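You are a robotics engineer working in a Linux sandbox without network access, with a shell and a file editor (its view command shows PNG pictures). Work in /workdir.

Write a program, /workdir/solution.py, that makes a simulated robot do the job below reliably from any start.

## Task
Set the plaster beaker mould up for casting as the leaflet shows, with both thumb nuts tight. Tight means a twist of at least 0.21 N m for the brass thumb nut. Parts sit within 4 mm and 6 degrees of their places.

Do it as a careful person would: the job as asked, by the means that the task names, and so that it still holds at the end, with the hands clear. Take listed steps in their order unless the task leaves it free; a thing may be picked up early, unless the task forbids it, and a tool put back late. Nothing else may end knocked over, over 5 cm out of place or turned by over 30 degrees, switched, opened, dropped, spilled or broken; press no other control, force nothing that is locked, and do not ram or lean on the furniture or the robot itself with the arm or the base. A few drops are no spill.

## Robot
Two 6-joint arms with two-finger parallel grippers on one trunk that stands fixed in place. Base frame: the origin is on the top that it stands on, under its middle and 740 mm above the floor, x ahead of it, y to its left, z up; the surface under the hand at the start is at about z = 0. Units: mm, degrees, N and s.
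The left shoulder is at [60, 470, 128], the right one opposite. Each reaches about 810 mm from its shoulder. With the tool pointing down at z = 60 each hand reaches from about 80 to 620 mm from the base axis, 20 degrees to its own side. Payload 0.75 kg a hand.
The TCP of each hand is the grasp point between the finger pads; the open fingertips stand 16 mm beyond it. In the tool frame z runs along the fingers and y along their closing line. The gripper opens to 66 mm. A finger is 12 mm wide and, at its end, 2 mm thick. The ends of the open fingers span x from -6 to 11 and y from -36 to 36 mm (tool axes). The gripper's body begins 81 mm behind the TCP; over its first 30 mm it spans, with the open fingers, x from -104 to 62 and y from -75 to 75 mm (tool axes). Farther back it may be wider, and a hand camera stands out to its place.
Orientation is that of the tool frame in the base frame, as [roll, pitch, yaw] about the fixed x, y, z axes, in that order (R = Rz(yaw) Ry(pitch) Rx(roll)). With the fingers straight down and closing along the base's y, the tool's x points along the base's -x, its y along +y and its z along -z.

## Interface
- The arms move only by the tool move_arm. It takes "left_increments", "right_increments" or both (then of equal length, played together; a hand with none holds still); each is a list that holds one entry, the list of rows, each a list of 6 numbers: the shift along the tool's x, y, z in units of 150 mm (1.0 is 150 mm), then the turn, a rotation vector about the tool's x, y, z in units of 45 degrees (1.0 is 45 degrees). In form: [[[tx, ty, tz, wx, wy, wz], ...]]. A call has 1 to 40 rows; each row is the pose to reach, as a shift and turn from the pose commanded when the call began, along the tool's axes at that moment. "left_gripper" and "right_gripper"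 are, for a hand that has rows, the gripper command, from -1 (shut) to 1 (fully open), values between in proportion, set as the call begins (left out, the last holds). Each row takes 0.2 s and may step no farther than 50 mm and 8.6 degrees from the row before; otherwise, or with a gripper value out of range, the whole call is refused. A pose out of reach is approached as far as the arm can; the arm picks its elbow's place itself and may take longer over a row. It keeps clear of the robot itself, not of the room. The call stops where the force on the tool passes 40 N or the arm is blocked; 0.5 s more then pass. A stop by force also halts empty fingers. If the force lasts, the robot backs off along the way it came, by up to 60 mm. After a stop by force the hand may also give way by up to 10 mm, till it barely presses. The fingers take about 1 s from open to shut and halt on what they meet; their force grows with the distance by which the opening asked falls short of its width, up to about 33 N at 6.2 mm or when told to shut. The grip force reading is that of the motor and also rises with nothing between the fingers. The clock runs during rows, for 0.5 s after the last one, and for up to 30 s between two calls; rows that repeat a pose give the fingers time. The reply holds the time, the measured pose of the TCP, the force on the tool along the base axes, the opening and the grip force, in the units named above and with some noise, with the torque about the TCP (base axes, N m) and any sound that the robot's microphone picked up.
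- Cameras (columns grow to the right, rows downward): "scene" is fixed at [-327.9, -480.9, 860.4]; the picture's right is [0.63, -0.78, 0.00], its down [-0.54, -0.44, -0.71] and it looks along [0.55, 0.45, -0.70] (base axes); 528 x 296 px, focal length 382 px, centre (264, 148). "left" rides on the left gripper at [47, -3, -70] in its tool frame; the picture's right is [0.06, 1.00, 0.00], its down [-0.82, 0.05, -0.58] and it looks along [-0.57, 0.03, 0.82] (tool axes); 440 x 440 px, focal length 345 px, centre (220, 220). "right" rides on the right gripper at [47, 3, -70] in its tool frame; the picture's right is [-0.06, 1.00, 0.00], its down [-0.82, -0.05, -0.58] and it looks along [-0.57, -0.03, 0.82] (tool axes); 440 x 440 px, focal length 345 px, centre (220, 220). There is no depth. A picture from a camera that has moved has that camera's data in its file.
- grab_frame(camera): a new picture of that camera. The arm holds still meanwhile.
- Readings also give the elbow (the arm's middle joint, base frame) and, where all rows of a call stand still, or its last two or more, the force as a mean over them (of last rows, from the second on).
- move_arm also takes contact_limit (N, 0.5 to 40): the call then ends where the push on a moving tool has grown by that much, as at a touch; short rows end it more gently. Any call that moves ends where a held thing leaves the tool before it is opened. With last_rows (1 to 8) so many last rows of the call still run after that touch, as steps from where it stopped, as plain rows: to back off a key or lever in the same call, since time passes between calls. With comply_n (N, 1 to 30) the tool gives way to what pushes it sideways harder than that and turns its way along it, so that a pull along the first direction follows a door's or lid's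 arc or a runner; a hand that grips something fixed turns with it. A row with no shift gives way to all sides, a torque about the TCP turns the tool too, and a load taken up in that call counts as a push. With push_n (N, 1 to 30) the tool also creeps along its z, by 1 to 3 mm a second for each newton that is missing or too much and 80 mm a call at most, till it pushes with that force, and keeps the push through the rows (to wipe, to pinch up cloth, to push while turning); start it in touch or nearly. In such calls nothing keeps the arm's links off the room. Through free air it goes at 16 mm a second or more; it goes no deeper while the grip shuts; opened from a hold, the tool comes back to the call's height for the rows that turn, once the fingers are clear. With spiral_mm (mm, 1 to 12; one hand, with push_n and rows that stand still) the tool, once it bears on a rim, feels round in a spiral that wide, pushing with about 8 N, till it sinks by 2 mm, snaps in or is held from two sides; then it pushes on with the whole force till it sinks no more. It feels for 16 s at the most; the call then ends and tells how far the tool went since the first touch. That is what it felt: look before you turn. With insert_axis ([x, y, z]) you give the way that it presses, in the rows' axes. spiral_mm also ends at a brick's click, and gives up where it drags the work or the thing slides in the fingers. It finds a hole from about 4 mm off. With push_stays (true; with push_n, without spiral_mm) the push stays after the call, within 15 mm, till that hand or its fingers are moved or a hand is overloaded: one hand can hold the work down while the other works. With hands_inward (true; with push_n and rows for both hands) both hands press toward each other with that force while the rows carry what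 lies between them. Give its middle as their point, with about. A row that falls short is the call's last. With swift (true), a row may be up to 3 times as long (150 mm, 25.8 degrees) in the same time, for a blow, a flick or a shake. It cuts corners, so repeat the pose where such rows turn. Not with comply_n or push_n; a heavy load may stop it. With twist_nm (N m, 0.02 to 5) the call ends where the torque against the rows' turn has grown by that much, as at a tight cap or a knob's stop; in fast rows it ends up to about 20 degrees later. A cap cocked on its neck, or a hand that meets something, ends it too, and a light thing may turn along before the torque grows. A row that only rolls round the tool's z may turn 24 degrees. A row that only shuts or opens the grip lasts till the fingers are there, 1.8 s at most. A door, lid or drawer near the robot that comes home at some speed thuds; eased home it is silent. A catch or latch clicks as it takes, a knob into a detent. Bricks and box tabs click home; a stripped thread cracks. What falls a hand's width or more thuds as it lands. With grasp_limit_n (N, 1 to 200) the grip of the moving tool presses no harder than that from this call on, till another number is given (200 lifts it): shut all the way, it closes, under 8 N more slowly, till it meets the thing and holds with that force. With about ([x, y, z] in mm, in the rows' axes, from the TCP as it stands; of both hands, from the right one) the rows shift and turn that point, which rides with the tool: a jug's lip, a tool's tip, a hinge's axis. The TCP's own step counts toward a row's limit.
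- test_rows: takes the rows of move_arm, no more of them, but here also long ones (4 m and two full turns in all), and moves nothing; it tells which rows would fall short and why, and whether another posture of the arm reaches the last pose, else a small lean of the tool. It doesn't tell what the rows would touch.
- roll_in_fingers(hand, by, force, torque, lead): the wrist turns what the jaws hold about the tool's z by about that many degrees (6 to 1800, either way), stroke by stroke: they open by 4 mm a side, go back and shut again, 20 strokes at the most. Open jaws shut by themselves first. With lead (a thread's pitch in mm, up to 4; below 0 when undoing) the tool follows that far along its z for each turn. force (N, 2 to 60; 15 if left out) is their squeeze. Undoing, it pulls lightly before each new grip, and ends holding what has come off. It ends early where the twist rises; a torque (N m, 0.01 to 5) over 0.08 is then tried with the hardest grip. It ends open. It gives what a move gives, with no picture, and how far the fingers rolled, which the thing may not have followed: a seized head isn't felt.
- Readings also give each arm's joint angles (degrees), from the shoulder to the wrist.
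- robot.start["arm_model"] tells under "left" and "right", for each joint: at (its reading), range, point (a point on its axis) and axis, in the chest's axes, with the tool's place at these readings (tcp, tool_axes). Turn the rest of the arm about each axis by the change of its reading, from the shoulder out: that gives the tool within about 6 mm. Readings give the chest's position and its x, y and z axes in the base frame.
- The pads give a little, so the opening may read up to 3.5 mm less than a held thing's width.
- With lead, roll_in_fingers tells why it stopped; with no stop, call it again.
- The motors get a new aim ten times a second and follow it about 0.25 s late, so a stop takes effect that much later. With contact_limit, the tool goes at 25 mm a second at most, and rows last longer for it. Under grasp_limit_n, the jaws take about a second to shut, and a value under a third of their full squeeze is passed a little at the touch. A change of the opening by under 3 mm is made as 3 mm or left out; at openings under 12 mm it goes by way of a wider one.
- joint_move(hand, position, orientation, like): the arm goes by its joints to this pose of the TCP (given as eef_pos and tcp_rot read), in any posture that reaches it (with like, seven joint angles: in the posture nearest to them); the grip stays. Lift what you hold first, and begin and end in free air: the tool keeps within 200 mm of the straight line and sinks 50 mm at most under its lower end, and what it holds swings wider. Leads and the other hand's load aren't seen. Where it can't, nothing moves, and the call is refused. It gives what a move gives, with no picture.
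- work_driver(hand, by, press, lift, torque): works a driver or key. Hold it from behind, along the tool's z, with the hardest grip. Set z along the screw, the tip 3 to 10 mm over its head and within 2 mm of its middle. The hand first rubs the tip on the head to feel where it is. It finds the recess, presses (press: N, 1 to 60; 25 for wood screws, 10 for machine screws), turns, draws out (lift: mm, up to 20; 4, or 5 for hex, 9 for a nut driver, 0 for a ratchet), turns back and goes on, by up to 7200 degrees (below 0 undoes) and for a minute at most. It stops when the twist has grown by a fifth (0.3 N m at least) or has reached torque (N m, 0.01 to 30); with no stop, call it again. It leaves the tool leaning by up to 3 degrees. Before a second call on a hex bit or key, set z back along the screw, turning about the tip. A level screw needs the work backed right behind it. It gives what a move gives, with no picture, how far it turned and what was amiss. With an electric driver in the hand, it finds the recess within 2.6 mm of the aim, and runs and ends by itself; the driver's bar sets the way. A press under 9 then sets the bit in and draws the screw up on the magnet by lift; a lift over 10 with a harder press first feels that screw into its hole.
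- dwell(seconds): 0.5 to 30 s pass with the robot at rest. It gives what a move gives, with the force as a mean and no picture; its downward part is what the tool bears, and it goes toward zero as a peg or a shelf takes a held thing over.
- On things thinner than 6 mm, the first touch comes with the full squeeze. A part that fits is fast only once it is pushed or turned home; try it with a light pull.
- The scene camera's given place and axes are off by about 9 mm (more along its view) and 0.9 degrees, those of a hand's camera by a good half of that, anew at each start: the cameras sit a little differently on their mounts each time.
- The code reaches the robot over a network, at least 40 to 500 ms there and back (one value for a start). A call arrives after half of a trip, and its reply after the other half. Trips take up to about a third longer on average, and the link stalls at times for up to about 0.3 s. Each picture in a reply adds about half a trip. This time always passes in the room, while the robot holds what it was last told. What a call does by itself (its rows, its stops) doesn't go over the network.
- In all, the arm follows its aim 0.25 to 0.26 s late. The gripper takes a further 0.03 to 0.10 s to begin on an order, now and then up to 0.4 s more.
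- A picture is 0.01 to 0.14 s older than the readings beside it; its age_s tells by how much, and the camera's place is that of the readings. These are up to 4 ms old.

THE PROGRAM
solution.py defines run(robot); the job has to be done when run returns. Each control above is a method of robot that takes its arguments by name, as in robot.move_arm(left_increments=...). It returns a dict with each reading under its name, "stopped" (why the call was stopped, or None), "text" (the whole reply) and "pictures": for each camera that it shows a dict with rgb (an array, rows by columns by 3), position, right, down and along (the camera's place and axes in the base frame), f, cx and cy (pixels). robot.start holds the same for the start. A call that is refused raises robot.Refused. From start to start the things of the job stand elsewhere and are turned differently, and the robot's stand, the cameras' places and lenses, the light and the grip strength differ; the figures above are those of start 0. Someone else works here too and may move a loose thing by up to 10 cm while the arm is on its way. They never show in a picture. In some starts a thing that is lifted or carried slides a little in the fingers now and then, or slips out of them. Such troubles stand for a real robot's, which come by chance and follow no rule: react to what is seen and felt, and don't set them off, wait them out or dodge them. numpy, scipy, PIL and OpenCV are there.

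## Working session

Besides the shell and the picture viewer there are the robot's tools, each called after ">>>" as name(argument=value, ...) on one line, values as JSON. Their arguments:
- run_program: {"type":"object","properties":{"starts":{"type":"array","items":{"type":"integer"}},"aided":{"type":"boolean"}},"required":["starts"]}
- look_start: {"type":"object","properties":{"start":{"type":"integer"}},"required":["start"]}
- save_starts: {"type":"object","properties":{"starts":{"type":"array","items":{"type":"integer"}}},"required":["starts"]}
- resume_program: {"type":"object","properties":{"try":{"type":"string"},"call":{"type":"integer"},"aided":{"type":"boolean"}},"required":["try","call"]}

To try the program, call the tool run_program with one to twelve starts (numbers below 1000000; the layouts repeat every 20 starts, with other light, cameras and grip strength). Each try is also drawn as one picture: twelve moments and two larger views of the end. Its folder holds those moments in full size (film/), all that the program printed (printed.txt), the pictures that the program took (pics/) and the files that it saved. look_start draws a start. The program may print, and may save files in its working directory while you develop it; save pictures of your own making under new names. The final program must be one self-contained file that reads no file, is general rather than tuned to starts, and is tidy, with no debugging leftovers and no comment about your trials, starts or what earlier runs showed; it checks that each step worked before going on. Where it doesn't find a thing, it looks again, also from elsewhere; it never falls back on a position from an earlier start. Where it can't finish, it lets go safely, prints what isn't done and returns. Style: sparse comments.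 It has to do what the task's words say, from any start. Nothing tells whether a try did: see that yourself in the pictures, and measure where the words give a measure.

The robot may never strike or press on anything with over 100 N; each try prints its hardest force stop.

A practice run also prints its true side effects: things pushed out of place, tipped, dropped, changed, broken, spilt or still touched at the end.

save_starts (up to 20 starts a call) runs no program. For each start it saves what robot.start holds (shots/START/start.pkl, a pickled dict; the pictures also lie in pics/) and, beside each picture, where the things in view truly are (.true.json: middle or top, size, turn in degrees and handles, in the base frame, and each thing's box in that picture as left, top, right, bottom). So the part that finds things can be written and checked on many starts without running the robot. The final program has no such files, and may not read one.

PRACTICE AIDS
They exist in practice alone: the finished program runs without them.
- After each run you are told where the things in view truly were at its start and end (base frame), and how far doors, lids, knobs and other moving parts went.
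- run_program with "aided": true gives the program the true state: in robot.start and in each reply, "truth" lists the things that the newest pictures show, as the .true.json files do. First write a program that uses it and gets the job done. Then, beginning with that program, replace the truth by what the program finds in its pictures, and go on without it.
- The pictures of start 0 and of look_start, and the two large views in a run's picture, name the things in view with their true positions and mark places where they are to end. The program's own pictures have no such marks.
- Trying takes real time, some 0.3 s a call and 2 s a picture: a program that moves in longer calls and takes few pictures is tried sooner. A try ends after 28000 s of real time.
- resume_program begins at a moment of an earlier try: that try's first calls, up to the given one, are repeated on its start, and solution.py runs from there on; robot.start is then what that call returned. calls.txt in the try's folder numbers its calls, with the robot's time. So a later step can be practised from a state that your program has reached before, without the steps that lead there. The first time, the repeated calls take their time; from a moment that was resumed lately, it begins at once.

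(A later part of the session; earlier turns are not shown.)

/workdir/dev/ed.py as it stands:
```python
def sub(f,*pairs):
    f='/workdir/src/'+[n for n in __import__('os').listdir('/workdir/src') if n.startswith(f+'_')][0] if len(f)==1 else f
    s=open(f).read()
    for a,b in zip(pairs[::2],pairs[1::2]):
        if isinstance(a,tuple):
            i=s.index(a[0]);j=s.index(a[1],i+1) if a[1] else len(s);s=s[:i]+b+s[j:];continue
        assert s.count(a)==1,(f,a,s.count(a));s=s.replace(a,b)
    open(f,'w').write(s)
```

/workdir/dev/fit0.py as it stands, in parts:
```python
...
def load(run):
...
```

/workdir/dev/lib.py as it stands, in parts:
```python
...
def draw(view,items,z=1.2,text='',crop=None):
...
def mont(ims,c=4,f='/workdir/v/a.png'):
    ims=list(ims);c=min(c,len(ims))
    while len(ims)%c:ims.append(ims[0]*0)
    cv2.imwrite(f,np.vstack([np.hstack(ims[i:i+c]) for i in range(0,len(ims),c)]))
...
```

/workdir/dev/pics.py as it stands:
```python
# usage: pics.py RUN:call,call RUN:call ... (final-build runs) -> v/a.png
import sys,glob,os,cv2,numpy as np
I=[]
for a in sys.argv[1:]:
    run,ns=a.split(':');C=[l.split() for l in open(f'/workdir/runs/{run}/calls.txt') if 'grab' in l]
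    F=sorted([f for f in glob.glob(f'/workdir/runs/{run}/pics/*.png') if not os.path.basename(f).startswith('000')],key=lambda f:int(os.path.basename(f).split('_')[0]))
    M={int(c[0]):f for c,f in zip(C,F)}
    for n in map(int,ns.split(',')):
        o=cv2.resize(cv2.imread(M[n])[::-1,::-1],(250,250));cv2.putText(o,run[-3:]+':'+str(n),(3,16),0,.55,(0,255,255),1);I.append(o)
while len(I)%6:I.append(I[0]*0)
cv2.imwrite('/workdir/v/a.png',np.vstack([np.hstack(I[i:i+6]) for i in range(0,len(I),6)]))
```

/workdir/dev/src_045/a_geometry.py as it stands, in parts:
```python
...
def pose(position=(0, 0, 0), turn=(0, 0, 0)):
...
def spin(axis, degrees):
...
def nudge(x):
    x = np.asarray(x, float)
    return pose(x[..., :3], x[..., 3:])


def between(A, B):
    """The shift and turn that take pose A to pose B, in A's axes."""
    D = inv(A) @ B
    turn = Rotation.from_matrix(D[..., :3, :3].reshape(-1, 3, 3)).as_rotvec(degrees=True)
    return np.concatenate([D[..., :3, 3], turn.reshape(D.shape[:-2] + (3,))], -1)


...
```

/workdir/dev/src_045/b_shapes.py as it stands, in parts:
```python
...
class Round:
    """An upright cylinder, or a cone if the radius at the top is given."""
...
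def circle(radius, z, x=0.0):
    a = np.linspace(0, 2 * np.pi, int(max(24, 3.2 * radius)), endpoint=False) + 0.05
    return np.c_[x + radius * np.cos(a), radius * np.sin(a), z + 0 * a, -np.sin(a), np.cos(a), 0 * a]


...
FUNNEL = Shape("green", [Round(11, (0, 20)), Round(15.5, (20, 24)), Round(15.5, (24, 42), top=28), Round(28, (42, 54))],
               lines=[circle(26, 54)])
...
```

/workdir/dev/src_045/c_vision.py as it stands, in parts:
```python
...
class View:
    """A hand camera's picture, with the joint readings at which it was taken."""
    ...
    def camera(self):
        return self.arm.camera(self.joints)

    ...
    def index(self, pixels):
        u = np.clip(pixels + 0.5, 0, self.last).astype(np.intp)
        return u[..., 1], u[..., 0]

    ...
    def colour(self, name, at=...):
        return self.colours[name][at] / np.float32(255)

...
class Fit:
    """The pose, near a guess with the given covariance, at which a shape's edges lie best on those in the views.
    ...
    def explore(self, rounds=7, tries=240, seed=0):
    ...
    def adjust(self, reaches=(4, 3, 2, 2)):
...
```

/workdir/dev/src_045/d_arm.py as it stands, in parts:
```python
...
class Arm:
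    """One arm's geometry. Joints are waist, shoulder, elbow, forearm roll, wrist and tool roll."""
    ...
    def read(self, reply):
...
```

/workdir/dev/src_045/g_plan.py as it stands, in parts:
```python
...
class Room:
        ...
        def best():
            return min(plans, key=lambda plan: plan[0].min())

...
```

View /workdir/v/a.png

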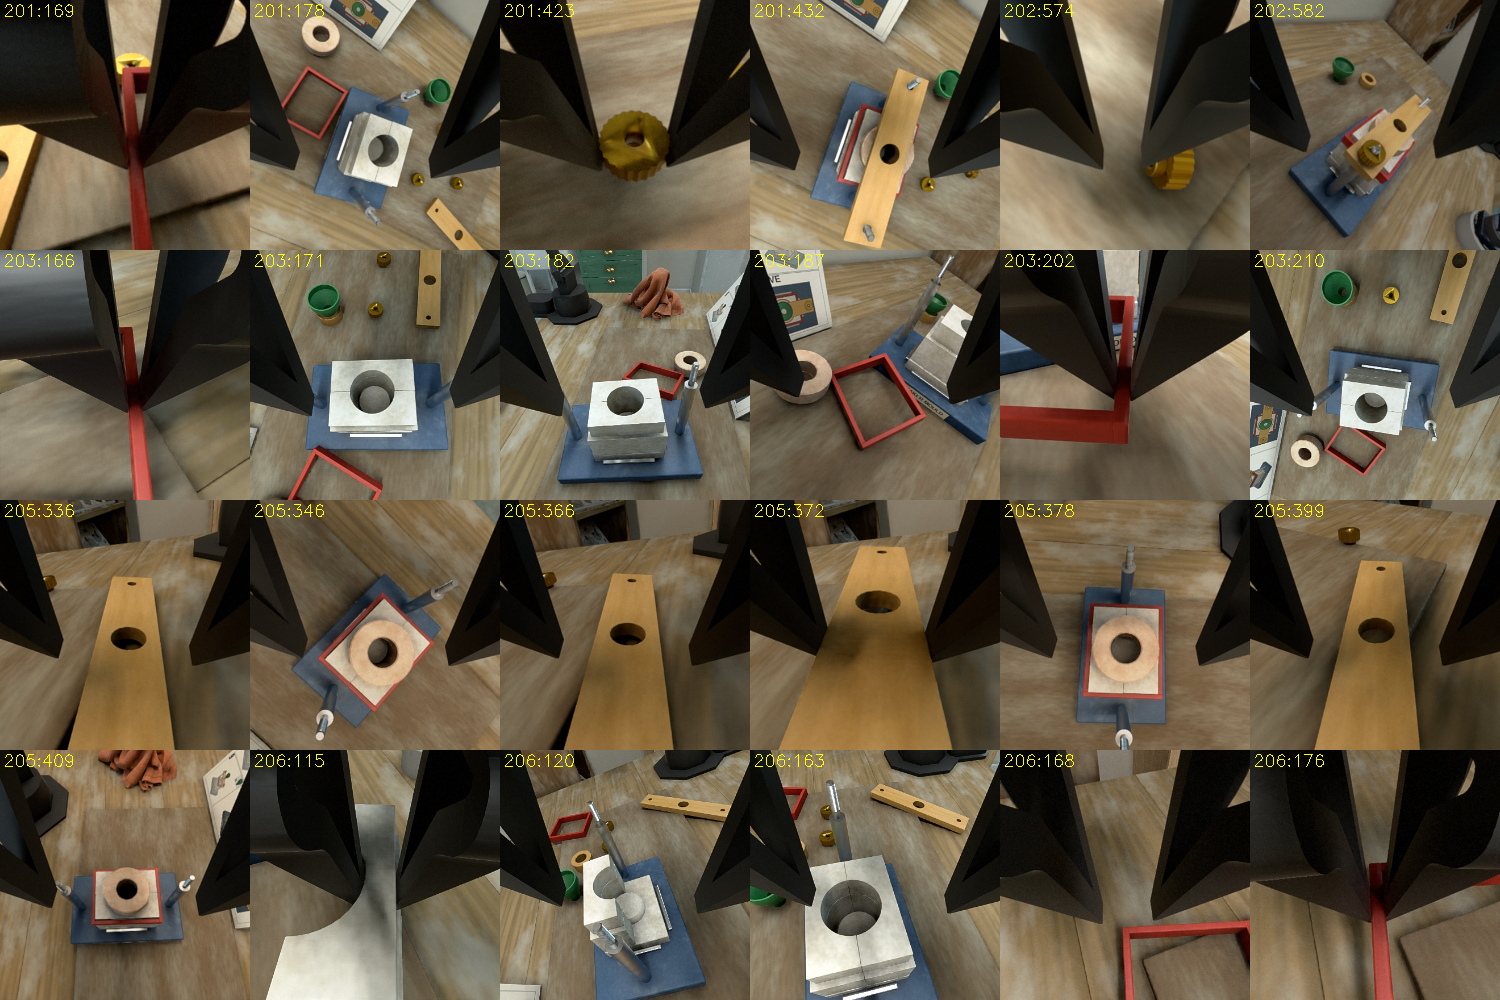

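```bash
cd /workdir; cat src/c_vision.py; sed -n 1,45p src/d_arm.py; sed -n 148,154p src/b_shapes.py; cat dev/lib.py
```

```text
# ---------------------------------------------------------------- pictures

DIRECTIONS, PIXEL_DOUBT = 8, 1.5
GROUND = np.array([130.0, 116.0, 94.0], np.float32)
FINGER_TIP, WIDEST = 16.0, 66.0
# Outline of the finger on the +y side with the grip shut, in the tool frame.
FINGER_LINES = [((-2.3, 0.2, 16), (-16.7, 4.2, -24)), ((-2.3, 0.2, 16), (7.8, 0.2, 16)),
                ((7.8, 2, 16), (13, 13.2, -10))]


class Fingers:
    """The fingers' outline as the hand's own camera sees it."""

    colour = None

    def __init__(self, width):
        one = np.vstack([line(a, b, 1.0) for a, b in FINGER_LINES]) + (0, width / 2, 0, 0, 0, 0)
        self.lines = np.vstack([one, one * (1, -1, 1, 1, -1, 1)])

    def edges(self, eye):
        return self.lines


def ramp(value, start, end):
    return np.clip((value - start) / (end - start), 0, 1)


class View:
    """A hand camera's picture, with the joint readings at which it was taken."""

    def __init__(self, arm, picture):
        self.arm, self.width = arm, arm.width
        self.joints = arm.inverse(camera_pose(picture) @ inv(arm.given_mount))
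        self.rgb = np.asarray(picture["rgb"], np.float32)
        self.focal, self.centre = picture["f"], np.array([picture["cx"], picture["cy"]]) - 0.5
        self.last = np.array(self.rgb.shape[1::-1]) - 1

    @property
    def camera(self):
        return self.arm.camera(self.joints)

    def pixels(self, p):
        return p[..., :2] / np.maximum(p[..., 2:], 1) * self.focal + self.centre

    def index(self, pixels):
        u = np.clip(pixels + 0.5, 0, self.last).astype(np.intp)
        return u[..., 1], u[..., 0]

    @cached_property
    def frame(self):
        return np.pad(np.ones(self.last[::-1] - 5, bool), 3)

    @cached_property
    def free(self):
        """Pixels that the fingers don't cover."""
        covered = np.zeros(self.frame.shape, np.uint8)
        finger = np.vstack([np.reshape(FINGER_LINES, (-1, 3)), [(-22, 4, -42), (-22, 24, -42), (25, 21, -40)]])
        carriage = np.array(list(product((-22, 24), (10, 45), [-42])))
        for side, corners in product(SIDES, (finger, carriage)):
            p = apply(inv(self.arm.mount()), (corners + (0, self.width / 2, 0)) * (1, side, 1))
            cv2.fillConvexPoly(covered, cv2.convexHull(self.pixels(p).round().astype(np.int32)), 1)
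        return self.frame & (cv2.dilate(covered, np.ones((11, 11))) == 0)

    @cached_property
    def chamfer(self):
        """For each direction, the distance to the nearest edge that runs that way."""
        level = cv2.GaussianBlur(np.log(self.rgb + 20), (0, 0), 0.9)
        gx, gy = cv2.Sobel(level, -1, 1, 0) / 8, cv2.Sobel(level, -1, 0, 1) / 8
        best = (gx * gx + gy * gy).argmax(2)[..., None]
        gx, gy = np.take_along_axis(gx, best, 2)[..., 0], np.take_along_axis(gy, best, 2)[..., 0]
        edge = (cv2.Canny(np.int16(gx * 2000), np.int16(gy * 2000), 50, 110, L2gradient=True) > 0) & self.free
        way = np.arctan2(gx, -gy) / np.pi * DIRECTIONS
        maps = []
        for k in range(DIRECTIONS):
            alike = abs((way - k + DIRECTIONS / 2) % DIRECTIONS - DIRECTIONS / 2) < 1
            maps.append(cv2.distanceTransform(np.uint8(~(edge & alike)), cv2.DIST_L2, 3))
        return np.uint8(np.minimum(maps, 60) * 4)

    @cached_property
    def colours(self):
        """For each material, how much each pixel looks like it."""
        r, g, b = np.moveaxis(np.log(cv2.GaussianBlur(self.rgb, (0, 0), 1) * self.arm.balance + 6), 2, 0)
        red, blue, light = r - g, b - g, g - np.log(GROUND[1])
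        pale, glare = ramp(light, 0.2, 0.5) * ramp(red + 0.55 * blue, -0.07, -0.03), ramp(self.rgb[..., 0], 235, 252)
        rosy = ramp(light, -0.6, 0.45) * ramp(red + 0.55 * blue, -0.01, 0.02)
        shares = {
            "blue": ramp(blue - red, 0.15, 0.35) * ramp(blue, 0.03, 0.15),
            "white": ramp(abs(red + 0.04), 0.12, 0.08) * ramp(abs(blue + 0.08), 0.2, 0.12) * ramp(light, -1.2, 0.45),
            "pink": np.maximum(ramp(abs(red - 0.14), 0.12, 0.08), 0.7 * glare) * np.maximum(rosy, pale),
            "wood": ramp(abs(red - 0.26), 0.115, 0.08) * ramp(abs(blue + 0.52), 0.28, 0.2),
            "brass": ramp(abs(red - 0.2), 0.35, 0.22) * ramp(blue - 0.5 * light, -0.62, -0.82),
            "red": ramp(red, 0.4, 0.6) * ramp(red + blue, 0.3, 0.48),
            "green": ramp(red, -0.2, -0.4) * ramp(blue, -0.1, -0.25),
        }
        return {name: np.uint8(255 * share) for name, share in shares.items()}

    def colour(self, name, at=...):
        return self.colours[name][at] / np.float32(255)

    def likeness(self, shape, T):
        if shape.colour is None:
            return 0.0
        at = self.index(self.pixels(apply(T, shape.inner)))
        return np.where(self.free[at], self.colour(shape.colour, at), 0.6).mean(-1)

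    def overlap(self, shape, poses, screens):
        """For each pose, how well what shows of the shape coincides with its colour round there (0 to 1)."""
        corners = np.clip(self.pixels(apply(poses, shape.outer)).reshape(-1, 2), 0, self.last)
        pixels = np.random.default_rng(0).uniform(corners.min(0) - 8, corners.max(0) + 8, (3000, 2))
        pixels = pixels[self.free[self.index(pixels)]]
        rays = unit(np.c_[pixels - self.centre, np.full(len(pixels), self.focal)])

        def depth(body, T):
            return body.depth(inv(T)[:3, 3], rays @ T[:3, :3])

        limit = np.min([depth(*screen) for screen in screens], 0)
        shown, alike = np.array([depth(shape, T) < limit for T in poses]), self.colour(shape.colour, self.index(pixels))
        return shown @ alike / (np.maximum(shown, alike).sum(1) + 1)

    def visible(self, shape, T, screens=(), most=260):
        """Edge samples of a shape at pose T that show; screens may hide them. All poses are in the camera's frame."""
        edges = shape.edges(inv(T)[:3, 3])
        p = apply(T, edges[:, :3])
        shown = (self.frame if isinstance(shape, Fingers) else self.free)[self.index(self.pixels(p))] & (p[:, 2] > 20)
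        for other, where in screens:
            back = inv(where)
            shown[shown] = ~other.hides(apply(back, p[shown]), back[:3, 3], -0.7)
        edges = edges[shown]
        return edges[np.linspace(0, len(edges) - 1, min(most, len(edges))).astype(int)]

    def closeness(self, edges, T, blur):
        """How near the picture's edges lie to the samples (0 to 1), for many poses T."""
        R = np.swapaxes(T[:, :3, :3], 1, 2).astype(np.float32)
        p, d = np.float32(edges[:, :3]) @ R + np.float32(T[:, None, :3, 3]), np.float32(edges[:, 3:]) @ R
        way = np.arctan2(d[..., 1] * p[..., 2] - p[..., 1] * d[..., 2], d[..., 0] * p[..., 2] - p[..., 0] * d[..., 2])
        at = self.index(self.pixels(p))
        gap = self.chamfer[(np.rint(way * (DIRECTIONS / np.pi)).astype(np.intp) % DIRECTIONS, *at)]
        worth = 1 / (1 + (np.arange(256, dtype=np.float32) / 4 / blur) ** 2)
        return np.where(self.free[at], worth[gap], 0.3).mean(1)

    def match(self, edges, T, reach):
        """For each sample, the picture's edge across it: place, normal and weight."""
        u = self.pixels(apply(T, edges[:, :3]))
        along = unit(self.pixels(apply(T, edges[:, :3] + 0.5 * edges[:, 3:])) - u)
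        across = along[:, ::-1] * (-1, 1)
        s = np.arange(-reach - 1, reach + 1.1, 0.5)
        grid = u[:, None, None] + s[:, None, None] * across[:, None, None] \
            + np.arange(-2, 3)[:, None] * along[:, None, None]
        grid = np.float32(grid).reshape(len(u), -1, 2)
        strip = cv2.remap(self.rgb, grid, None, cv2.INTER_CUBIC, borderMode=cv2.BORDER_REPLICATE)
        strip = strip.reshape(len(u), len(s), 5, 3).mean(2)
        slope = norm(strip[:, 2:] - strip[:, :-2], axis=2) / (strip.mean((1, 2))[:, None] + 30)
        a, b, c, s = slope[:, :-2], slope[:, 1:-1], slope[:, 2:], s[2:-2]
        merit = ((b >= c) & (b > a)) * 0.6 * np.tanh(b / 0.6) * np.exp(-1.2 * (s / reach) ** 2)
        at = np.arange(len(u)), merit.argmax(1)
        found = s[at[1]] + 0.5 * np.clip(0.5 * (a - c)[at] / ((a - 2 * b + c)[at] - 1e-9), -0.5, 0.5)
        return u + found[:, None] * across, across, ramp(merit[at], 0.025, 0.1)


class Sighting:
    """A shape's edges matched in one view."""

    def __init__(self, view, shape, T, reach, screens=()):
        self.view, self.reach = view, reach
        edges = view.visible(shape, T, screens)
        self.points, self.count = edges[:, :3], len(edges)
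        self.place, self.across, self.weight = \
            view.match(edges, T, reach) if len(edges) else (np.zeros((0, 2)), np.zeros((0, 2)), np.zeros(0))

    def misses(self, T):
        p = apply(T, self.points)
        scale = np.maximum(1, 170 / np.maximum(p[:, 2], 20))
        return ((self.view.pixels(p) - self.place) * self.across).sum(1), p, scale

    def support(self, T):
        miss, _, scale = self.misses(T)
        return float((self.weight * (abs(miss) < scale)).sum())

    def equations(self, T):
        """Normal equations for a nudge of T."""
        miss, p, scale = self.misses(T)
        slope = np.c_[self.across, -(self.across * p[:, :2]).sum(1) / p[:, 2]] * (self.view.focal / p[:, 2:])
        slope = slope @ T[:3, :3]
        J = np.hstack([slope, np.radians(np.cross(self.points, slope))])
        w = self.weight / (1 + (miss / np.maximum(0.45 * self.reach, 0.8 * scale)) ** 2) ** 2 / scale ** 2
        return J.T @ (J * w[:, None]), J.T @ (w * miss)


class Fit:
    """The pose, near a guess with the given covariance, at which a shape's edges lie best on those in the views.

    Screens are things that may hide it.
    """

    def __init__(self, shape, views, guess, doubt, screens=()):
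        self.shape, self.guess, self.x = shape, guess, np.zeros(6)
        self.doubt = np.diag(np.square(doubt, dtype=float)) if np.ndim(doubt) == 1 else doubt
        self.views = [(view, back, [(s.shape, back @ s.pose) for s in screens])
                      for view, back in ((view, inv(view.camera)) for view in views)]

    @property
    def pose(self):
        return self.guess @ nudge(self.x)

    @property
    def quality(self):
        alike = np.mean([view.likeness(self.shape, back @ self.pose) for view, back, _ in self.views])
        return self.support * min(1, 0.4 + 1.5 * alike)

    @property
    def evidence(self):
        """Grows with the length of the edges that the fit accounts for."""
        return (self.quality - 0.35) * sum(map(len, self.samples(2000)))

    def samples(self, most):
        return [view.visible(self.shape, back @ self.pose, screens, most) for view, back, screens in self.views]

    def explore(self, rounds=7, tries=240, seed=0):
        random = np.random.default_rng(seed)
        cover, stiffness = self.doubt, inv(self.doubt)
        for k, blur in enumerate(np.geomspace(7, 1.5, rounds)):
            if k % 4 == 0:
                samples = self.samples(110)
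            x = np.vstack([self.x, random.multivariate_normal(self.x, cover, tries, method="cholesky")])
            poses, merit = self.guess @ nudge(x), -0.004 * (x @ stiffness * x).sum(1)
            for (view, back, _), edges in zip(self.views, samples):
                if len(edges):
                    T, share = back @ poses, len(edges) / sum(map(len, samples))
                    merit += share * (view.closeness(edges, T, blur) + 0.5 * view.likeness(self.shape, T))
            elite = x[np.argsort(-merit)[:tries // 12]]
            self.x, self.merit, cover = elite[0], merit.max(), 0.8 * np.cov(elite.T) + 0.08 * cover
        return self

    def adjust(self, reaches=(4, 3, 2, 2)):
        stiffness = PIXEL_DOUBT ** 2 * inv(self.doubt)
        for reach in reaches:
            seen = [(Sighting(view, self.shape, back @ self.pose, reach, screens), back)
                    for view, back, screens in self.views]
            for _ in range(3):
                H, g = map(sum, zip(*[sighting.equations(back @ self.pose) for sighting, back in seen]))
                self.x = self.x - np.linalg.solve(H + stiffness, g + stiffness @ self.x)
        self.certainty = H / PIXEL_DOUBT ** 2
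        self.count = sum(sighting.count for sighting, _ in seen)
        self.support = sum(sighting.support(back @ self.pose) for sighting, back in seen) / (self.count + 5)
        return self


# ---------------------------------------------------------------- arms

class Arm:
    """One arm's geometry. Joints are waist, shoulder, elbow, forearm roll, wrist and tool roll."""

    # Joint offsets, camera mount, sag of shoulder and elbow, the arm's own mount.
    ERROR_SPREAD = [1, 0.6, 0.6, 3, 2.5, 2.5, 4, 4, 6, 0.5, 0.5, 0.5, 0.3, 0.3, 4, 4, 3, 0.3, 0.3, 0.1]
    LOWEST = np.array([-150, -70, 26, -80, 15, -164])
    HIGHEST = np.array([150, 63, 160, 80, 118, 164])

    def __init__(self, side, start):
        self.side = side
        model = start["arm_model"][side]
        _, shoulder, _, elbow, _, wrist, _ = np.array(model["point"], float)
        self.shoulder = shoulder + start["chest position"]
        self.upper, self.fore, self.hand = norm(elbow - shoulder), norm(wrist - elbow), norm(model["tcp"] - wrist)
        self.crook = np.degrees(np.arccos(unit(elbow - shoulder)[2])) - model["at"][1]
        self.errors = np.zeros(len(self.ERROR_SPREAD))
        self.read(start)
        self.given_mount = inv(self.forward(self.joints)) @ camera_pose(start["pictures"][side])
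        self.balance = np.ones(3, np.float32)

    def read(self, reply):
        side = self.side
        turn = Rotation.from_euler("xyz", reply[side + "_tcp_rot"], degrees=True).as_rotvec(degrees=True)
        self.joints = self.inverse(pose(reply[side + "_eef_pos"], turn))
        self.angles = [float(a) for a in reply[side + "_joint angles"]]
        self.width = float(reply[side + "_width"])
        self.force = np.array(reply[side + "_wrist_force"], float)
        self.torque = np.array(reply[side + "_torque"], float)

    def links(self, q):
        q = np.moveaxis(np.asarray(q, float), -1, 0)
        waist = spin(2, q[0])
        elbow = self.shoulder + (waist @ spin(1, q[1] + self.crook))[..., :3, 2] * self.upper
        T = waist @ spin(1, q[1] + q[2])
        wrist = elbow + T[..., :3, 2] * self.fore
        T = T @ spin(2, q[3]) @ spin(1, q[4]) @ spin(2, q[5])
        T[..., :3, 3] = wrist + T[..., :3, 2] * self.hand
        return elbow, wrist, T

    def forward(self, q):
        return self.links(q)[2]

    def inverse(self, T):
NUT = Shape("brass", [Round(9, (0, 6)), Round(14.6, (6, 17))], [Round(4, (0, 17))])
RING = Shape("wood", [Round(24, (0, 24))], [Round(13.3, (0, 24))])
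FUNNEL = Shape("green", [Round(11, (0, 20)), Round(15.5, (20, 24)), Round(15.5, (24, 42), top=28), Round(28, (42, 54))],
               lines=[circle(26, 54)])
LEAFLET = Shape("white", [Box((0, 3), 210, (0, 297))])
LEAFLET.inner, LEAFLET.around = (
    np.vstack([line((x, -y, z), (x, y, z), 16)] + [line((0, y * s, 20), (0, y * s, 200), 16) for s in SIDES])[:, :3]
import glob,pickle,time,sys,json,os
os.environ.setdefault('OPENBLAS_NUM_THREADS','1')
for _f in sorted(glob.glob('/workdir/src/*.py')): exec(compile(open(_f).read(),_f,'exec'))
np.set_printoptions(suppress=True,linewidth=200,precision=2)
def draw(view,items,z=1.2,text='',crop=None):
    o=cv2.resize(np.ascontiguousarray(view.rgb[...,::-1].astype(np.uint8)),None,fx=z,fy=z,interpolation=cv2.INTER_CUBIC)
    for it in items:
        s=Sighting(view,it[0],it[1],2,it[2] if len(it)>2 else ())
        if not s.count: continue
        m,p,sc=s.misses(it[1])
        for u,g in zip(view.pixels(p),(abs(m)<sc)&(s.weight>.3)):
            cv2.circle(o,tuple(np.round(((u+.5)*z-.5)*8).astype(int)),7,(0,255,0) if g else (0,0,255),-1,cv2.LINE_AA,3)
    o=o[::-1,::-1].copy()
    cv2.putText(o,text,(3,14),0,0.45,(0,255,255),1)
    return o
def mont(ims,c=4,f='/workdir/v/a.png'):
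    ims=list(ims);c=min(c,len(ims))
    while len(ims)%c:ims.append(ims[0]*0)
    cv2.imwrite(f,np.vstack([np.hstack(ims[i:i+c]) for i in range(0,len(ims),c)]))
def oldviews(run,s):
    start=pickle.load(open(f'/workdir/shots/{s}/start.pkl','rb'));arms={h:Arm(h,start) for h in('left','right')};V=[]
    for r in pickle.load(open(f'/workdir/runs/{run}/log.pkl','rb'))[0]:
        a=arms[r['h']];a.read(r['read']);v=View(a,r['pictures'][r['h']]);v.tag=r['tag'];V.append(v)
    return arms,V
def trace(run):
    d=glob.glob(f'/workdir/runs/{run}')[0];L=pickle.load(open(d+'/trace.pkl','rb'))
    F={k:sorted(glob.glob(f'{d}/pics/*_{k}.png'),key=lambda f:int(os.path.basename(f).split('_')[0])) for k in('left','right','scene')}
    for name,kw,r in L:
        if isinstance(r,str): continue
        for k,p in (r.get('pictures') or {}).items():
            if 'resumed' not in r or k in (r['resumed'] or ()): p['file']=F[k].pop(0)
    assert not any(F.values())
    return L
def pic(p): return dict(p,rgb=cv2.imread(p['file'])[...,::-1])
def surveyed(run):
    L=trace(run);arms={h:Arm(h,L[0][2]) for h in('left','right')};V=[]
    tags={e[2]:e[0] for e in pickle.load(open(f'/workdir/runs/{run}/extra.pkl','rb'))}
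    for i,(name,kw,r) in enumerate(L):
        if name=='grab_frame':
            v=View(arms[kw['camera']],pic(r['pictures'][kw['camera']]));v.tag=tags[i];V.append(v)
        else: [a.read(r) for a in arms.values()]
    return arms,V
RUNS=[os.path.basename(d) for d in sorted(glob.glob('/workdir/runs/009_*')+glob.glob('/workdir/runs/012_*'),key=lambda d:int(d.split('start')[1]))]
def truth(s): return json.load(open(f'/workdir/shots/{s%20}/pics/000_scene.true.json'))['things']
NAMES={'foot':FOOT,'half':HALF,'hoop':HOOP,'collar':COLLAR,'bar':BAR,'slip funnel':FUNNEL,'nut':NUT,'ring':RING}
def kind(t): return next((k for k in NAMES if t['name'].endswith(k) or k=='foot' and 'foot' in t['name']),None)
def calibrated(r):
    cal=pickle.load(open('/tmp/cal.pkl','rb'));arms,V=surveyed(r);C=Calibration(list(arms.values()));C.x[:]=cal[r][0]
    for a,b in zip(arms.values(),cal[r][1]): a.balance=b
    tr=truth(int(r.split('start')[1]));tb=tr[0]
    W=pose((*tb['centre'][:2],12))@spin(2,tb['yaw']+180*round((C.x[-1]-tb['yaw'])/180))
    return arms,V,C,tr,C.base()@inv(W)
def crop(v,items,c,R,n=260,text='',show=True):
    p=point(inv(v.camera),c);u=v.pixels(p);z=n/(2*R*v.focal/p[2]);M=np.array([[-z,0,n/2+z*u[0]],[0,-z,n/2+z*u[1]]])
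    o=cv2.warpAffine(np.ascontiguousarray(v.rgb[...,::-1].astype(np.uint8)),M,(n,n),flags=cv2.INTER_CUBIC)
    for sh,T in items if show else ():
        T=inv(v.camera)@T;s=Sighting(v,sh,T,2)
        if not s.count: continue
        m,p,sc=s.misses(T)
        for u,g in zip(v.pixels(p),(abs(m)<sc)&(s.weight>.3)): cv2.circle(o,tuple(np.round(M@np.r_[u,1]*8).astype(int)),6,(0,255,0) if g else (0,0,255),-1,cv2.LINE_AA,3)
    cv2.putText(o,text,(3,14),0,0.45,(0,255,255),1);return o
def dims(make,d,groups,doubt=(1,1,1,.3,.3,.01),steps=(1,.5,.25)):
    d=np.array(d,float)
    def score(d):
        sh=make(*d);t=0
        for v,T in groups:
            f=Fit(sh,[v],T,doubt).adjust((4,2));P=inv(v.camera)@f.pose;s=Sighting(v,sh,P,3);m,_,sc=s.misses(P);t+=(s.weight/(1+(m/sc/.7)**2)).sum()/(s.count+1)
        return t/len(groups)
    b=b0=score(d)
    for st in steps:
        for i in list(range(len(d)))*2:
            for sg in (-1,1):
                e=d.copy();e[i]+=sg*st;c=score(e)
                if c>b+1e-4: b,d=c,e;break
    print(d,round(b0,3),round(b,3));return d
class End(BaseException): pass
class Fake:
    class Refused(Exception): pass
    def __init__(s,run,upto=10**6):
        s.L=trace(run)[:upto+1];s.n=0;s.start=s.full(s.L[0][2])
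    def full(s,r): return dict(r,pictures={k:pic(p) for k,p in (r.get('pictures') or {}).items()})
    def __getattr__(s,name):
        def g(**kw):
            s.n+=1
            if s.n>=len(s.L) or s.L[s.n][0]!=name: raise End(s.n)
            if isinstance(s.L[s.n][2],str): raise s.Refused(s.L[s.n][2])
            return s.full(s.L[s.n][2])
        return g
def surveyjob(run):
    R=Fake(run);H=[Hand(R,s) for s in('left','right')];H[0].other,H[1].other=H[::-1];J=Job(H);V=J.survey();J.find_base(V);return J,V
def fits(pattern,shape,tag=''):
    "yields (fit record, views) with calibrated arms"
    for run in sorted(glob.glob('/workdir/runs/'+pattern)):
        run=os.path.basename(run);L=trace(run)
        for f in pickle.load(open(f'/workdir/runs/{run}/fits.pkl','rb')):
            if f['shape']!=shape or tag not in f['tag']:continue
            arms={h:Arm(h,L[0][2]) for h in('left','right')};C=Calibration(list(arms.values()));C.x[:]=f['cal'];V=[]
            for a,b in zip(arms.values(),f['balance']):a.balance=b
            for n,w in f['views']:
                h=L[n][1]['camera'];arms[h].width=w;V.append(View(arms[h],pic(L[n][2]['pictures'][h])))
            f['run']=run;f['base']=C.base();f['truth']=L[n][2].get('truth');f['screens']=[Thing(globals()[s],T) for s,T in f['things'] if not(s==shape and (shape=='BASE' or norm(T-f['guess'])<1e-6))];yield f,V
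def dims2(make,d,groups,doubt=(1,1,1,.2,.2,.5),steps=(1,.5,.25)):
    d=np.array(d,float)
    def score(d):
        sh=make(*d);t=0
        for V,T,S in groups:
            f=Fit(sh,V,T,doubt,S).adjust((6,3))
            for v,b,sc in f.views:
                s=Sighting(v,sh,b@f.pose,4,sc);m,_,k=s.misses(b@f.pose);t+=(s.weight/(1+(m/k/.7)**2)).sum()/(s.count+1)/len(V)
        return t/len(groups)
    b=b0=score(d)
    for st in steps:
        for i in list(range(len(d)))*2:
            for sg in (-1,1):
                e=d.copy();e[i]+=sg*st;c=score(e)
                if c>b+1e-4: b,d=c,e;break
    print(d,round(b0,3),round(b,3));return d
def state(run,n,shape=None):
    "arms, calibration, view and fit record at picture call n"
    L=trace(run);F=[f for f in pickle.load(open(f'/workdir/runs/{run}/fits.pkl','rb')) if f['shape']]
    arms={h:Arm(h,L[0][2]) for h in('left','right')};C=Calibration(list(arms.values()))
    def at(n):
        k=max(i for i in range(n) if isinstance(L[i][2],dict) and 'left_width' in L[i][2]);[a.read(L[k][2]) for a in arms.values()]
        fs=[f for f in F if f['n']==n and f['shape']==shape];g=(fs or [f for f in F if f['n']<=n])[-1];C.x[:]=g['cal']
        for a,b in zip(arms.values(),g['balance']):a.balance=b
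        h=L[n][1]['camera'];v=View(arms[h],pic(L[n][2]['pictures'][h]));v.n=n;return v,fs,g
    return (L,F,C,at) if n is None else at(n)
def _log(*a,**k):print(*a)
def job(run,n):
    "a Job rebuilt from the last fit record at or before call n"
    L=trace(run);f=[f for f in pickle.load(open(f'/workdir/runs/{run}/fits.pkl','rb')) if f['shape'] and f['n']<=n][-1]
    class R:start=L[0][2];Refused=KeyError
    H=[Hand(R,s) for s in('left','right')];H[0].other,H[1].other=H[::-1];J=Job(H);J.calibration.x[:]=f['cal'];J.calibration.doubt=f['caldoubt'];J.level=f['level']
    k=max(i for i in range(n+1) if isinstance(L[i][2],dict) and 'left_width' in L[i][2])
    for h,b in zip(H,f['balance']):h.balance=b;h.read(L[k][2])
    P=list(J.parts.values())
    for s,T in f['things']:
        sh=globals()[s]
        if sh is BASE:t=J.base
        elif P and P[0].shape is sh:t=P.pop(0);t.put(T);t.lost=T[2,3]<-500
        else:t=Thing(sh,T)
        J.things.append(t)
    def view(m):
        h=H[L[m][1]['camera']=='right'];w=h.width;h.width=next(L[i][2][h.side+'_width'] for i in range(m,-1,-1) if isinstance(L[i][2],dict) and 'left_width' in L[i][2]);v=View(h,pic(L[m][2]['pictures'][h.side]));h.width=w;v.n=m;return v
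    J.view,J.L=view,L;return J
```

```bash
cd /workdir; sed -n 1,135p src/b_shapes.py | grep -v '^$'; cat >> dev/lib.py <<'E'
def rawview(run,n,width=55):
    "View of call n of a final-build run, nominal calibration"
    C=[int(l.split()[0]) for l in open(f'/workdir/runs/{run}/calls.txt') if 'grab' in l]
    F=sorted([f for f in glob.glob(f'/workdir/runs/{run}/pics/*.png') if not os.path.basename(f).startswith('000')],key=lambda f:int(os.path.basename(f).split('_')[0]))
    f=F[C.index(n)];j=json.load(open(f[:-3]+'json'));h='left' if 'left' in f else 'right'
    a=Arm(h,pickle.load(open('/workdir/shots/0/start.pkl','rb')));a.width=width
    return View(a,dict(j,rgb=cv2.imread(f)[...,::-1]))
E
cat runs/045_start200/pics/1261_left.json
```

```text
# ---------------------------------------------------------------- shapes
class Box:
    def __init__(self, x, y, z):
        self.lo, self.hi = np.array([sorted(s) if np.ndim(s) else (-s, s) for s in (x, y, z)], float).T
    def distance(self, p):
        d = np.maximum(self.lo - p, p - self.hi)
        return norm(np.maximum(d, 0), axis=-1) + np.minimum(d.max(-1), 0)
    def crossing(self, p, ray, inset):
        a, b = (self.lo + inset - p) / (ray + 1e-12), (self.hi - inset - p) / (ray + 1e-12)
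        return np.minimum(a, b).max(-1), np.maximum(a, b).min(-1)
    def edges(self):
        corners = np.array(list(product(*zip(self.lo, self.hi))))
        return [line(corners[i], corners[i | bit]) for i in range(8) for bit in (1, 2, 4) if not i & bit]
    def outline(self, eye):
        return []
class Round:
    """An upright cylinder, or a cone if the radius at the top is given."""
    def __init__(self, radius, z, x=0.0, top=None):
        self.r0, self.r1 = radius, radius if top is None else top
        self.z0, self.z1 = z
        self.x = x
        wide = max(self.r0, self.r1)
        self.lo, self.hi = np.array([x - wide, -wide, self.z0]), np.array([x + wide, wide, self.z1])
    def radius(self, z):
        return self.r0 + (self.r1 - self.r0) * (z - self.z0) / (self.z1 - self.z0)
    def distance(self, p):
        z = p[..., 2]
        a = np.hypot(p[..., 0] - self.x, p[..., 1]) - self.radius(np.clip(z, self.z0, self.z1))
        b = np.maximum(self.z0 - z, z - self.z1)
        return np.hypot(np.maximum(a, 0), np.maximum(b, 0)) + np.minimum(np.maximum(a, b), 0)
    def crossing(self, p, ray, inset):
        o, d = p[..., :2] - (self.x, 0), ray[..., :2]
        dd = (d * d).sum(-1) + 1e-12
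        middle = -(o * d).sum(-1) / dd
        half = np.sqrt(np.maximum(middle ** 2 - ((o * o).sum(-1) - (min(self.r0, self.r1) - inset) ** 2) / dd, 0))
        a, b = ((z - p[..., 2]) / (ray[..., 2] + 1e-12) for z in (self.z0 + inset, self.z1 - inset))
        return np.maximum(middle - half, np.minimum(a, b)), np.minimum(middle + half, np.maximum(a, b))
    def edges(self):
        return [circle(self.r0, self.z0, self.x), circle(self.r1, self.z1, self.x)]
    def outline(self, eye):
        c = self.radius(eye[2]) / (np.hypot(eye[0] - self.x, eye[1]) + 1e-9)
        if abs(c) >= 1:
            return []
        sides = np.arctan2(eye[1], eye[0] - self.x) + np.arccos(c) * np.array([-1, 1])
        return [line(*[(self.x + r * np.cos(a), r * np.sin(a), z) for r, z in ((self.r0, self.z0), (self.r1, self.z1))])
                for a in sides]
def line(a, b, spacing=2.0):
    """Edge samples, as rows of position and direction."""
    a, b = np.array(a, float), np.array(b, float)
    n = int(np.clip(norm(b - a) / spacing, 2, 80))
    along = np.arange(1, n)[:, None] / n
    return np.hstack([a + along * (b - a), np.tile(unit(b - a), (n - 1, 1))])
def circle(radius, z, x=0.0):
    a = np.linspace(0, 2 * np.pi, int(max(24, 3.2 * radius)), endpoint=False) + 0.05
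    return np.c_[x + radius * np.cos(a), radius * np.sin(a), z + 0 * a, -np.sin(a), np.cos(a), 0 * a]
class Shape:
    """Solids less holes. Its colour shows at the points inner, and not at the points around."""
    around = np.zeros((0, 3))
    def __init__(self, colour, solids, holes=(), lines=()):
        self.colour, self.solids, self.holes = colour, solids, holes
        self.lo, self.hi = np.min([s.lo for s in solids], 0), np.max([s.hi for s in solids], 0)
        self.middle, self.size = (self.lo + self.hi) / 2, norm(self.hi - self.lo)
        creases = np.vstack([e for s in [*solids, *holes] for e in s.edges()] + list(lines))
        _, first = np.unique(creases[:, :3].round(1), axis=0, return_index=True)
        creases = creases[np.sort(first)]
        self.creases = creases[abs(self.distance(creases[:, :3])) < 0.05]
    @cached_property
    def inner(self):
        p = np.random.default_rng(0).uniform(self.lo, self.hi, (12000, 3))
        return self.spread(p[self.distance(p) < -1], 48)
    @cached_property
    def outer(self):
        return self.spread(self.creases[:, :3], 90)
    def spread(self, p, count):
        gap, chosen = norm(p - self.middle, axis=1) + 1e3, []
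        for _ in range(count):
            chosen.append(p[gap.argmax()])
            gap = np.minimum(gap, norm(p - chosen[-1], axis=1))
        return np.array(chosen)
    def distance(self, p):
        d = np.min([s.distance(p) for s in self.solids], 0)
        for hole in self.holes:
            d = np.maximum(d, hole.r0 - np.hypot(p[..., 0] - hole.x, p[..., 1]) if isinstance(hole, Round)
                           else (hole.hi[:2] - abs(p[..., :2])).min(-1))
        return d
    def depth(self, p, ray, inset=0.0):
        """How far the rays from p run before they meet the shape."""
        gaps = [hole.crossing(p * FLAT + self.middle * UP, ray * FLAT, -inset) for hole in self.holes]
        depth = np.inf
        for solid in self.solids:
            a, b = solid.crossing(p, ray, inset)
            a = np.maximum(a, 0)
            for c, d in gaps:
                a = np.where((c < a + 1e-6) & (a < d), d, a)
            depth = np.minimum(depth, np.where(a < b - 1e-6, a, np.inf))
        return depth
    def hides(self, p, eye, inset=0.3):
        return self.depth(p, unit(eye - p), inset) < norm(eye - p, axis=1)
    def edges(self, eye):
        edges = np.vstack([self.creases] + [e for s in self.solids for e in s.outline(eye)])
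        return edges[~self.hides(edges[:, :3], eye)]
BOARD_TOP, STUD_X, STUD_TOP = 12.0, 88.0, 178.0
SIDES = (-1, 1)
PLATE = Shape("blue", [Box(109.9, 69.9, (0, 19.9))]
{"position": [171.3, -36.5, 212.4], "right": [-0.9207, 0.3829, -0.0761], "down": [0.3075, 0.8313, 0.463], "along": [0.2406, 0.4029, -0.8831], "f": 345.4, "cx": 220.0, "cy": 220.0, "age_s": 0.019}
```

```bash
cd /workdir; python3 - <<'E'
exec(open('/workdir/dev/ed.py').read())
sub('b','''BOARD_TOP, STUD_X, STUD_TOP =''','''class Vessel(Shape):
    """A round shape with inner rims, as (radius, z) from its mouth down. Each shows through those above it."""

    def __init__(self, colour, solids, rims):
        super().__init__(colour, solids)
        self.rims = rims

    def edges(self, eye):
        inside = np.zeros((0, 6))
        for radius, z in self.rims[::-1] if eye[2] > self.hi[2] else []:
            p = inside[:, :3]
            crossing = p + (eye - p) * (z - p[:, 2:]) / (eye[2] - p[:, 2:])
            inside = np.vstack([inside[norm(crossing[:, :2], axis=1) < radius], circle(radius, z)])
        return np.vstack([super().edges(eye), inside])


BOARD_TOP, STUD_X, STUD_TOP =''',
('FUNNEL = Shape','LEAFLET = Shape'),'''FUNNEL = Vessel("green",
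                [Round(11, (0, 20)), Round(15.5, (20, 24)), Round(15.5, (24, 42), top=28), Round(28, (42, 54))],
                [(26, 54), (26, 42), (8.5, 22), (8.5, 0)])
''')
E
cat > /tmp/f.py <<'E'
exec(open('/workdir/dev/lib.py').read())
G=[]
for n,w in [(817,66),(848,66),(854,55),(896,66),(902,55),(962,66),(968,55),(970,55),(986,55),(990,55),(1003,55),(887,66)]:
    v=rawview('045_start200',n,w);m=v.colour('green')>.5;m=cv2.morphologyEx(np.uint8(m),cv2.MORPH_OPEN,np.ones((3,3)));cs,_=cv2.findContours(m,cv2.RETR_EXTERNAL,1);c=max(cs,key=lambda c:cv2.contourArea(cv2.convexHull(c)));(x,y),r=cv2.minEnclosingCircle(c)
    d=28*v.focal/r;p=np.r_[(np.array([x,y])-v.centre)/v.focal,1]*d;best=[]
    for a,b in product((-45,-20,0,20,45),(0,) if n!=887 else (-60,60)):
        T=v.camera@pose(p)@spin(0,180+a)@spin(1,b)@pose((0,0,-50))
        piv=pose((0,0,50));ways=between(pose(),piv@nudge(np.diag([0,0,0,12,12,0]))@inv(piv))
        for seed in range(3):best.append(Fit(FUNNEL,[v],T,np.diag([4,4,8,2,2,.01])**2+ways.T@ways).explore(seed=seed,rounds=10).adjust((8,5,3,2)))
    f=max(best,key=lambda f:f.support);G.append((n,v,f.pose,f.support))
pickle.dump([(n,v.width,T) for n,v,T,_ in G],open('/tmp/fun.pkl','wb'))
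mont([draw(v,[(FUNNEL,inv(v.camera)@T)],.85,'%d %.2f'%(n,s)) for n,v,T,s in G])
E
python3 /tmp/f.py
```

```text
(no output)
```

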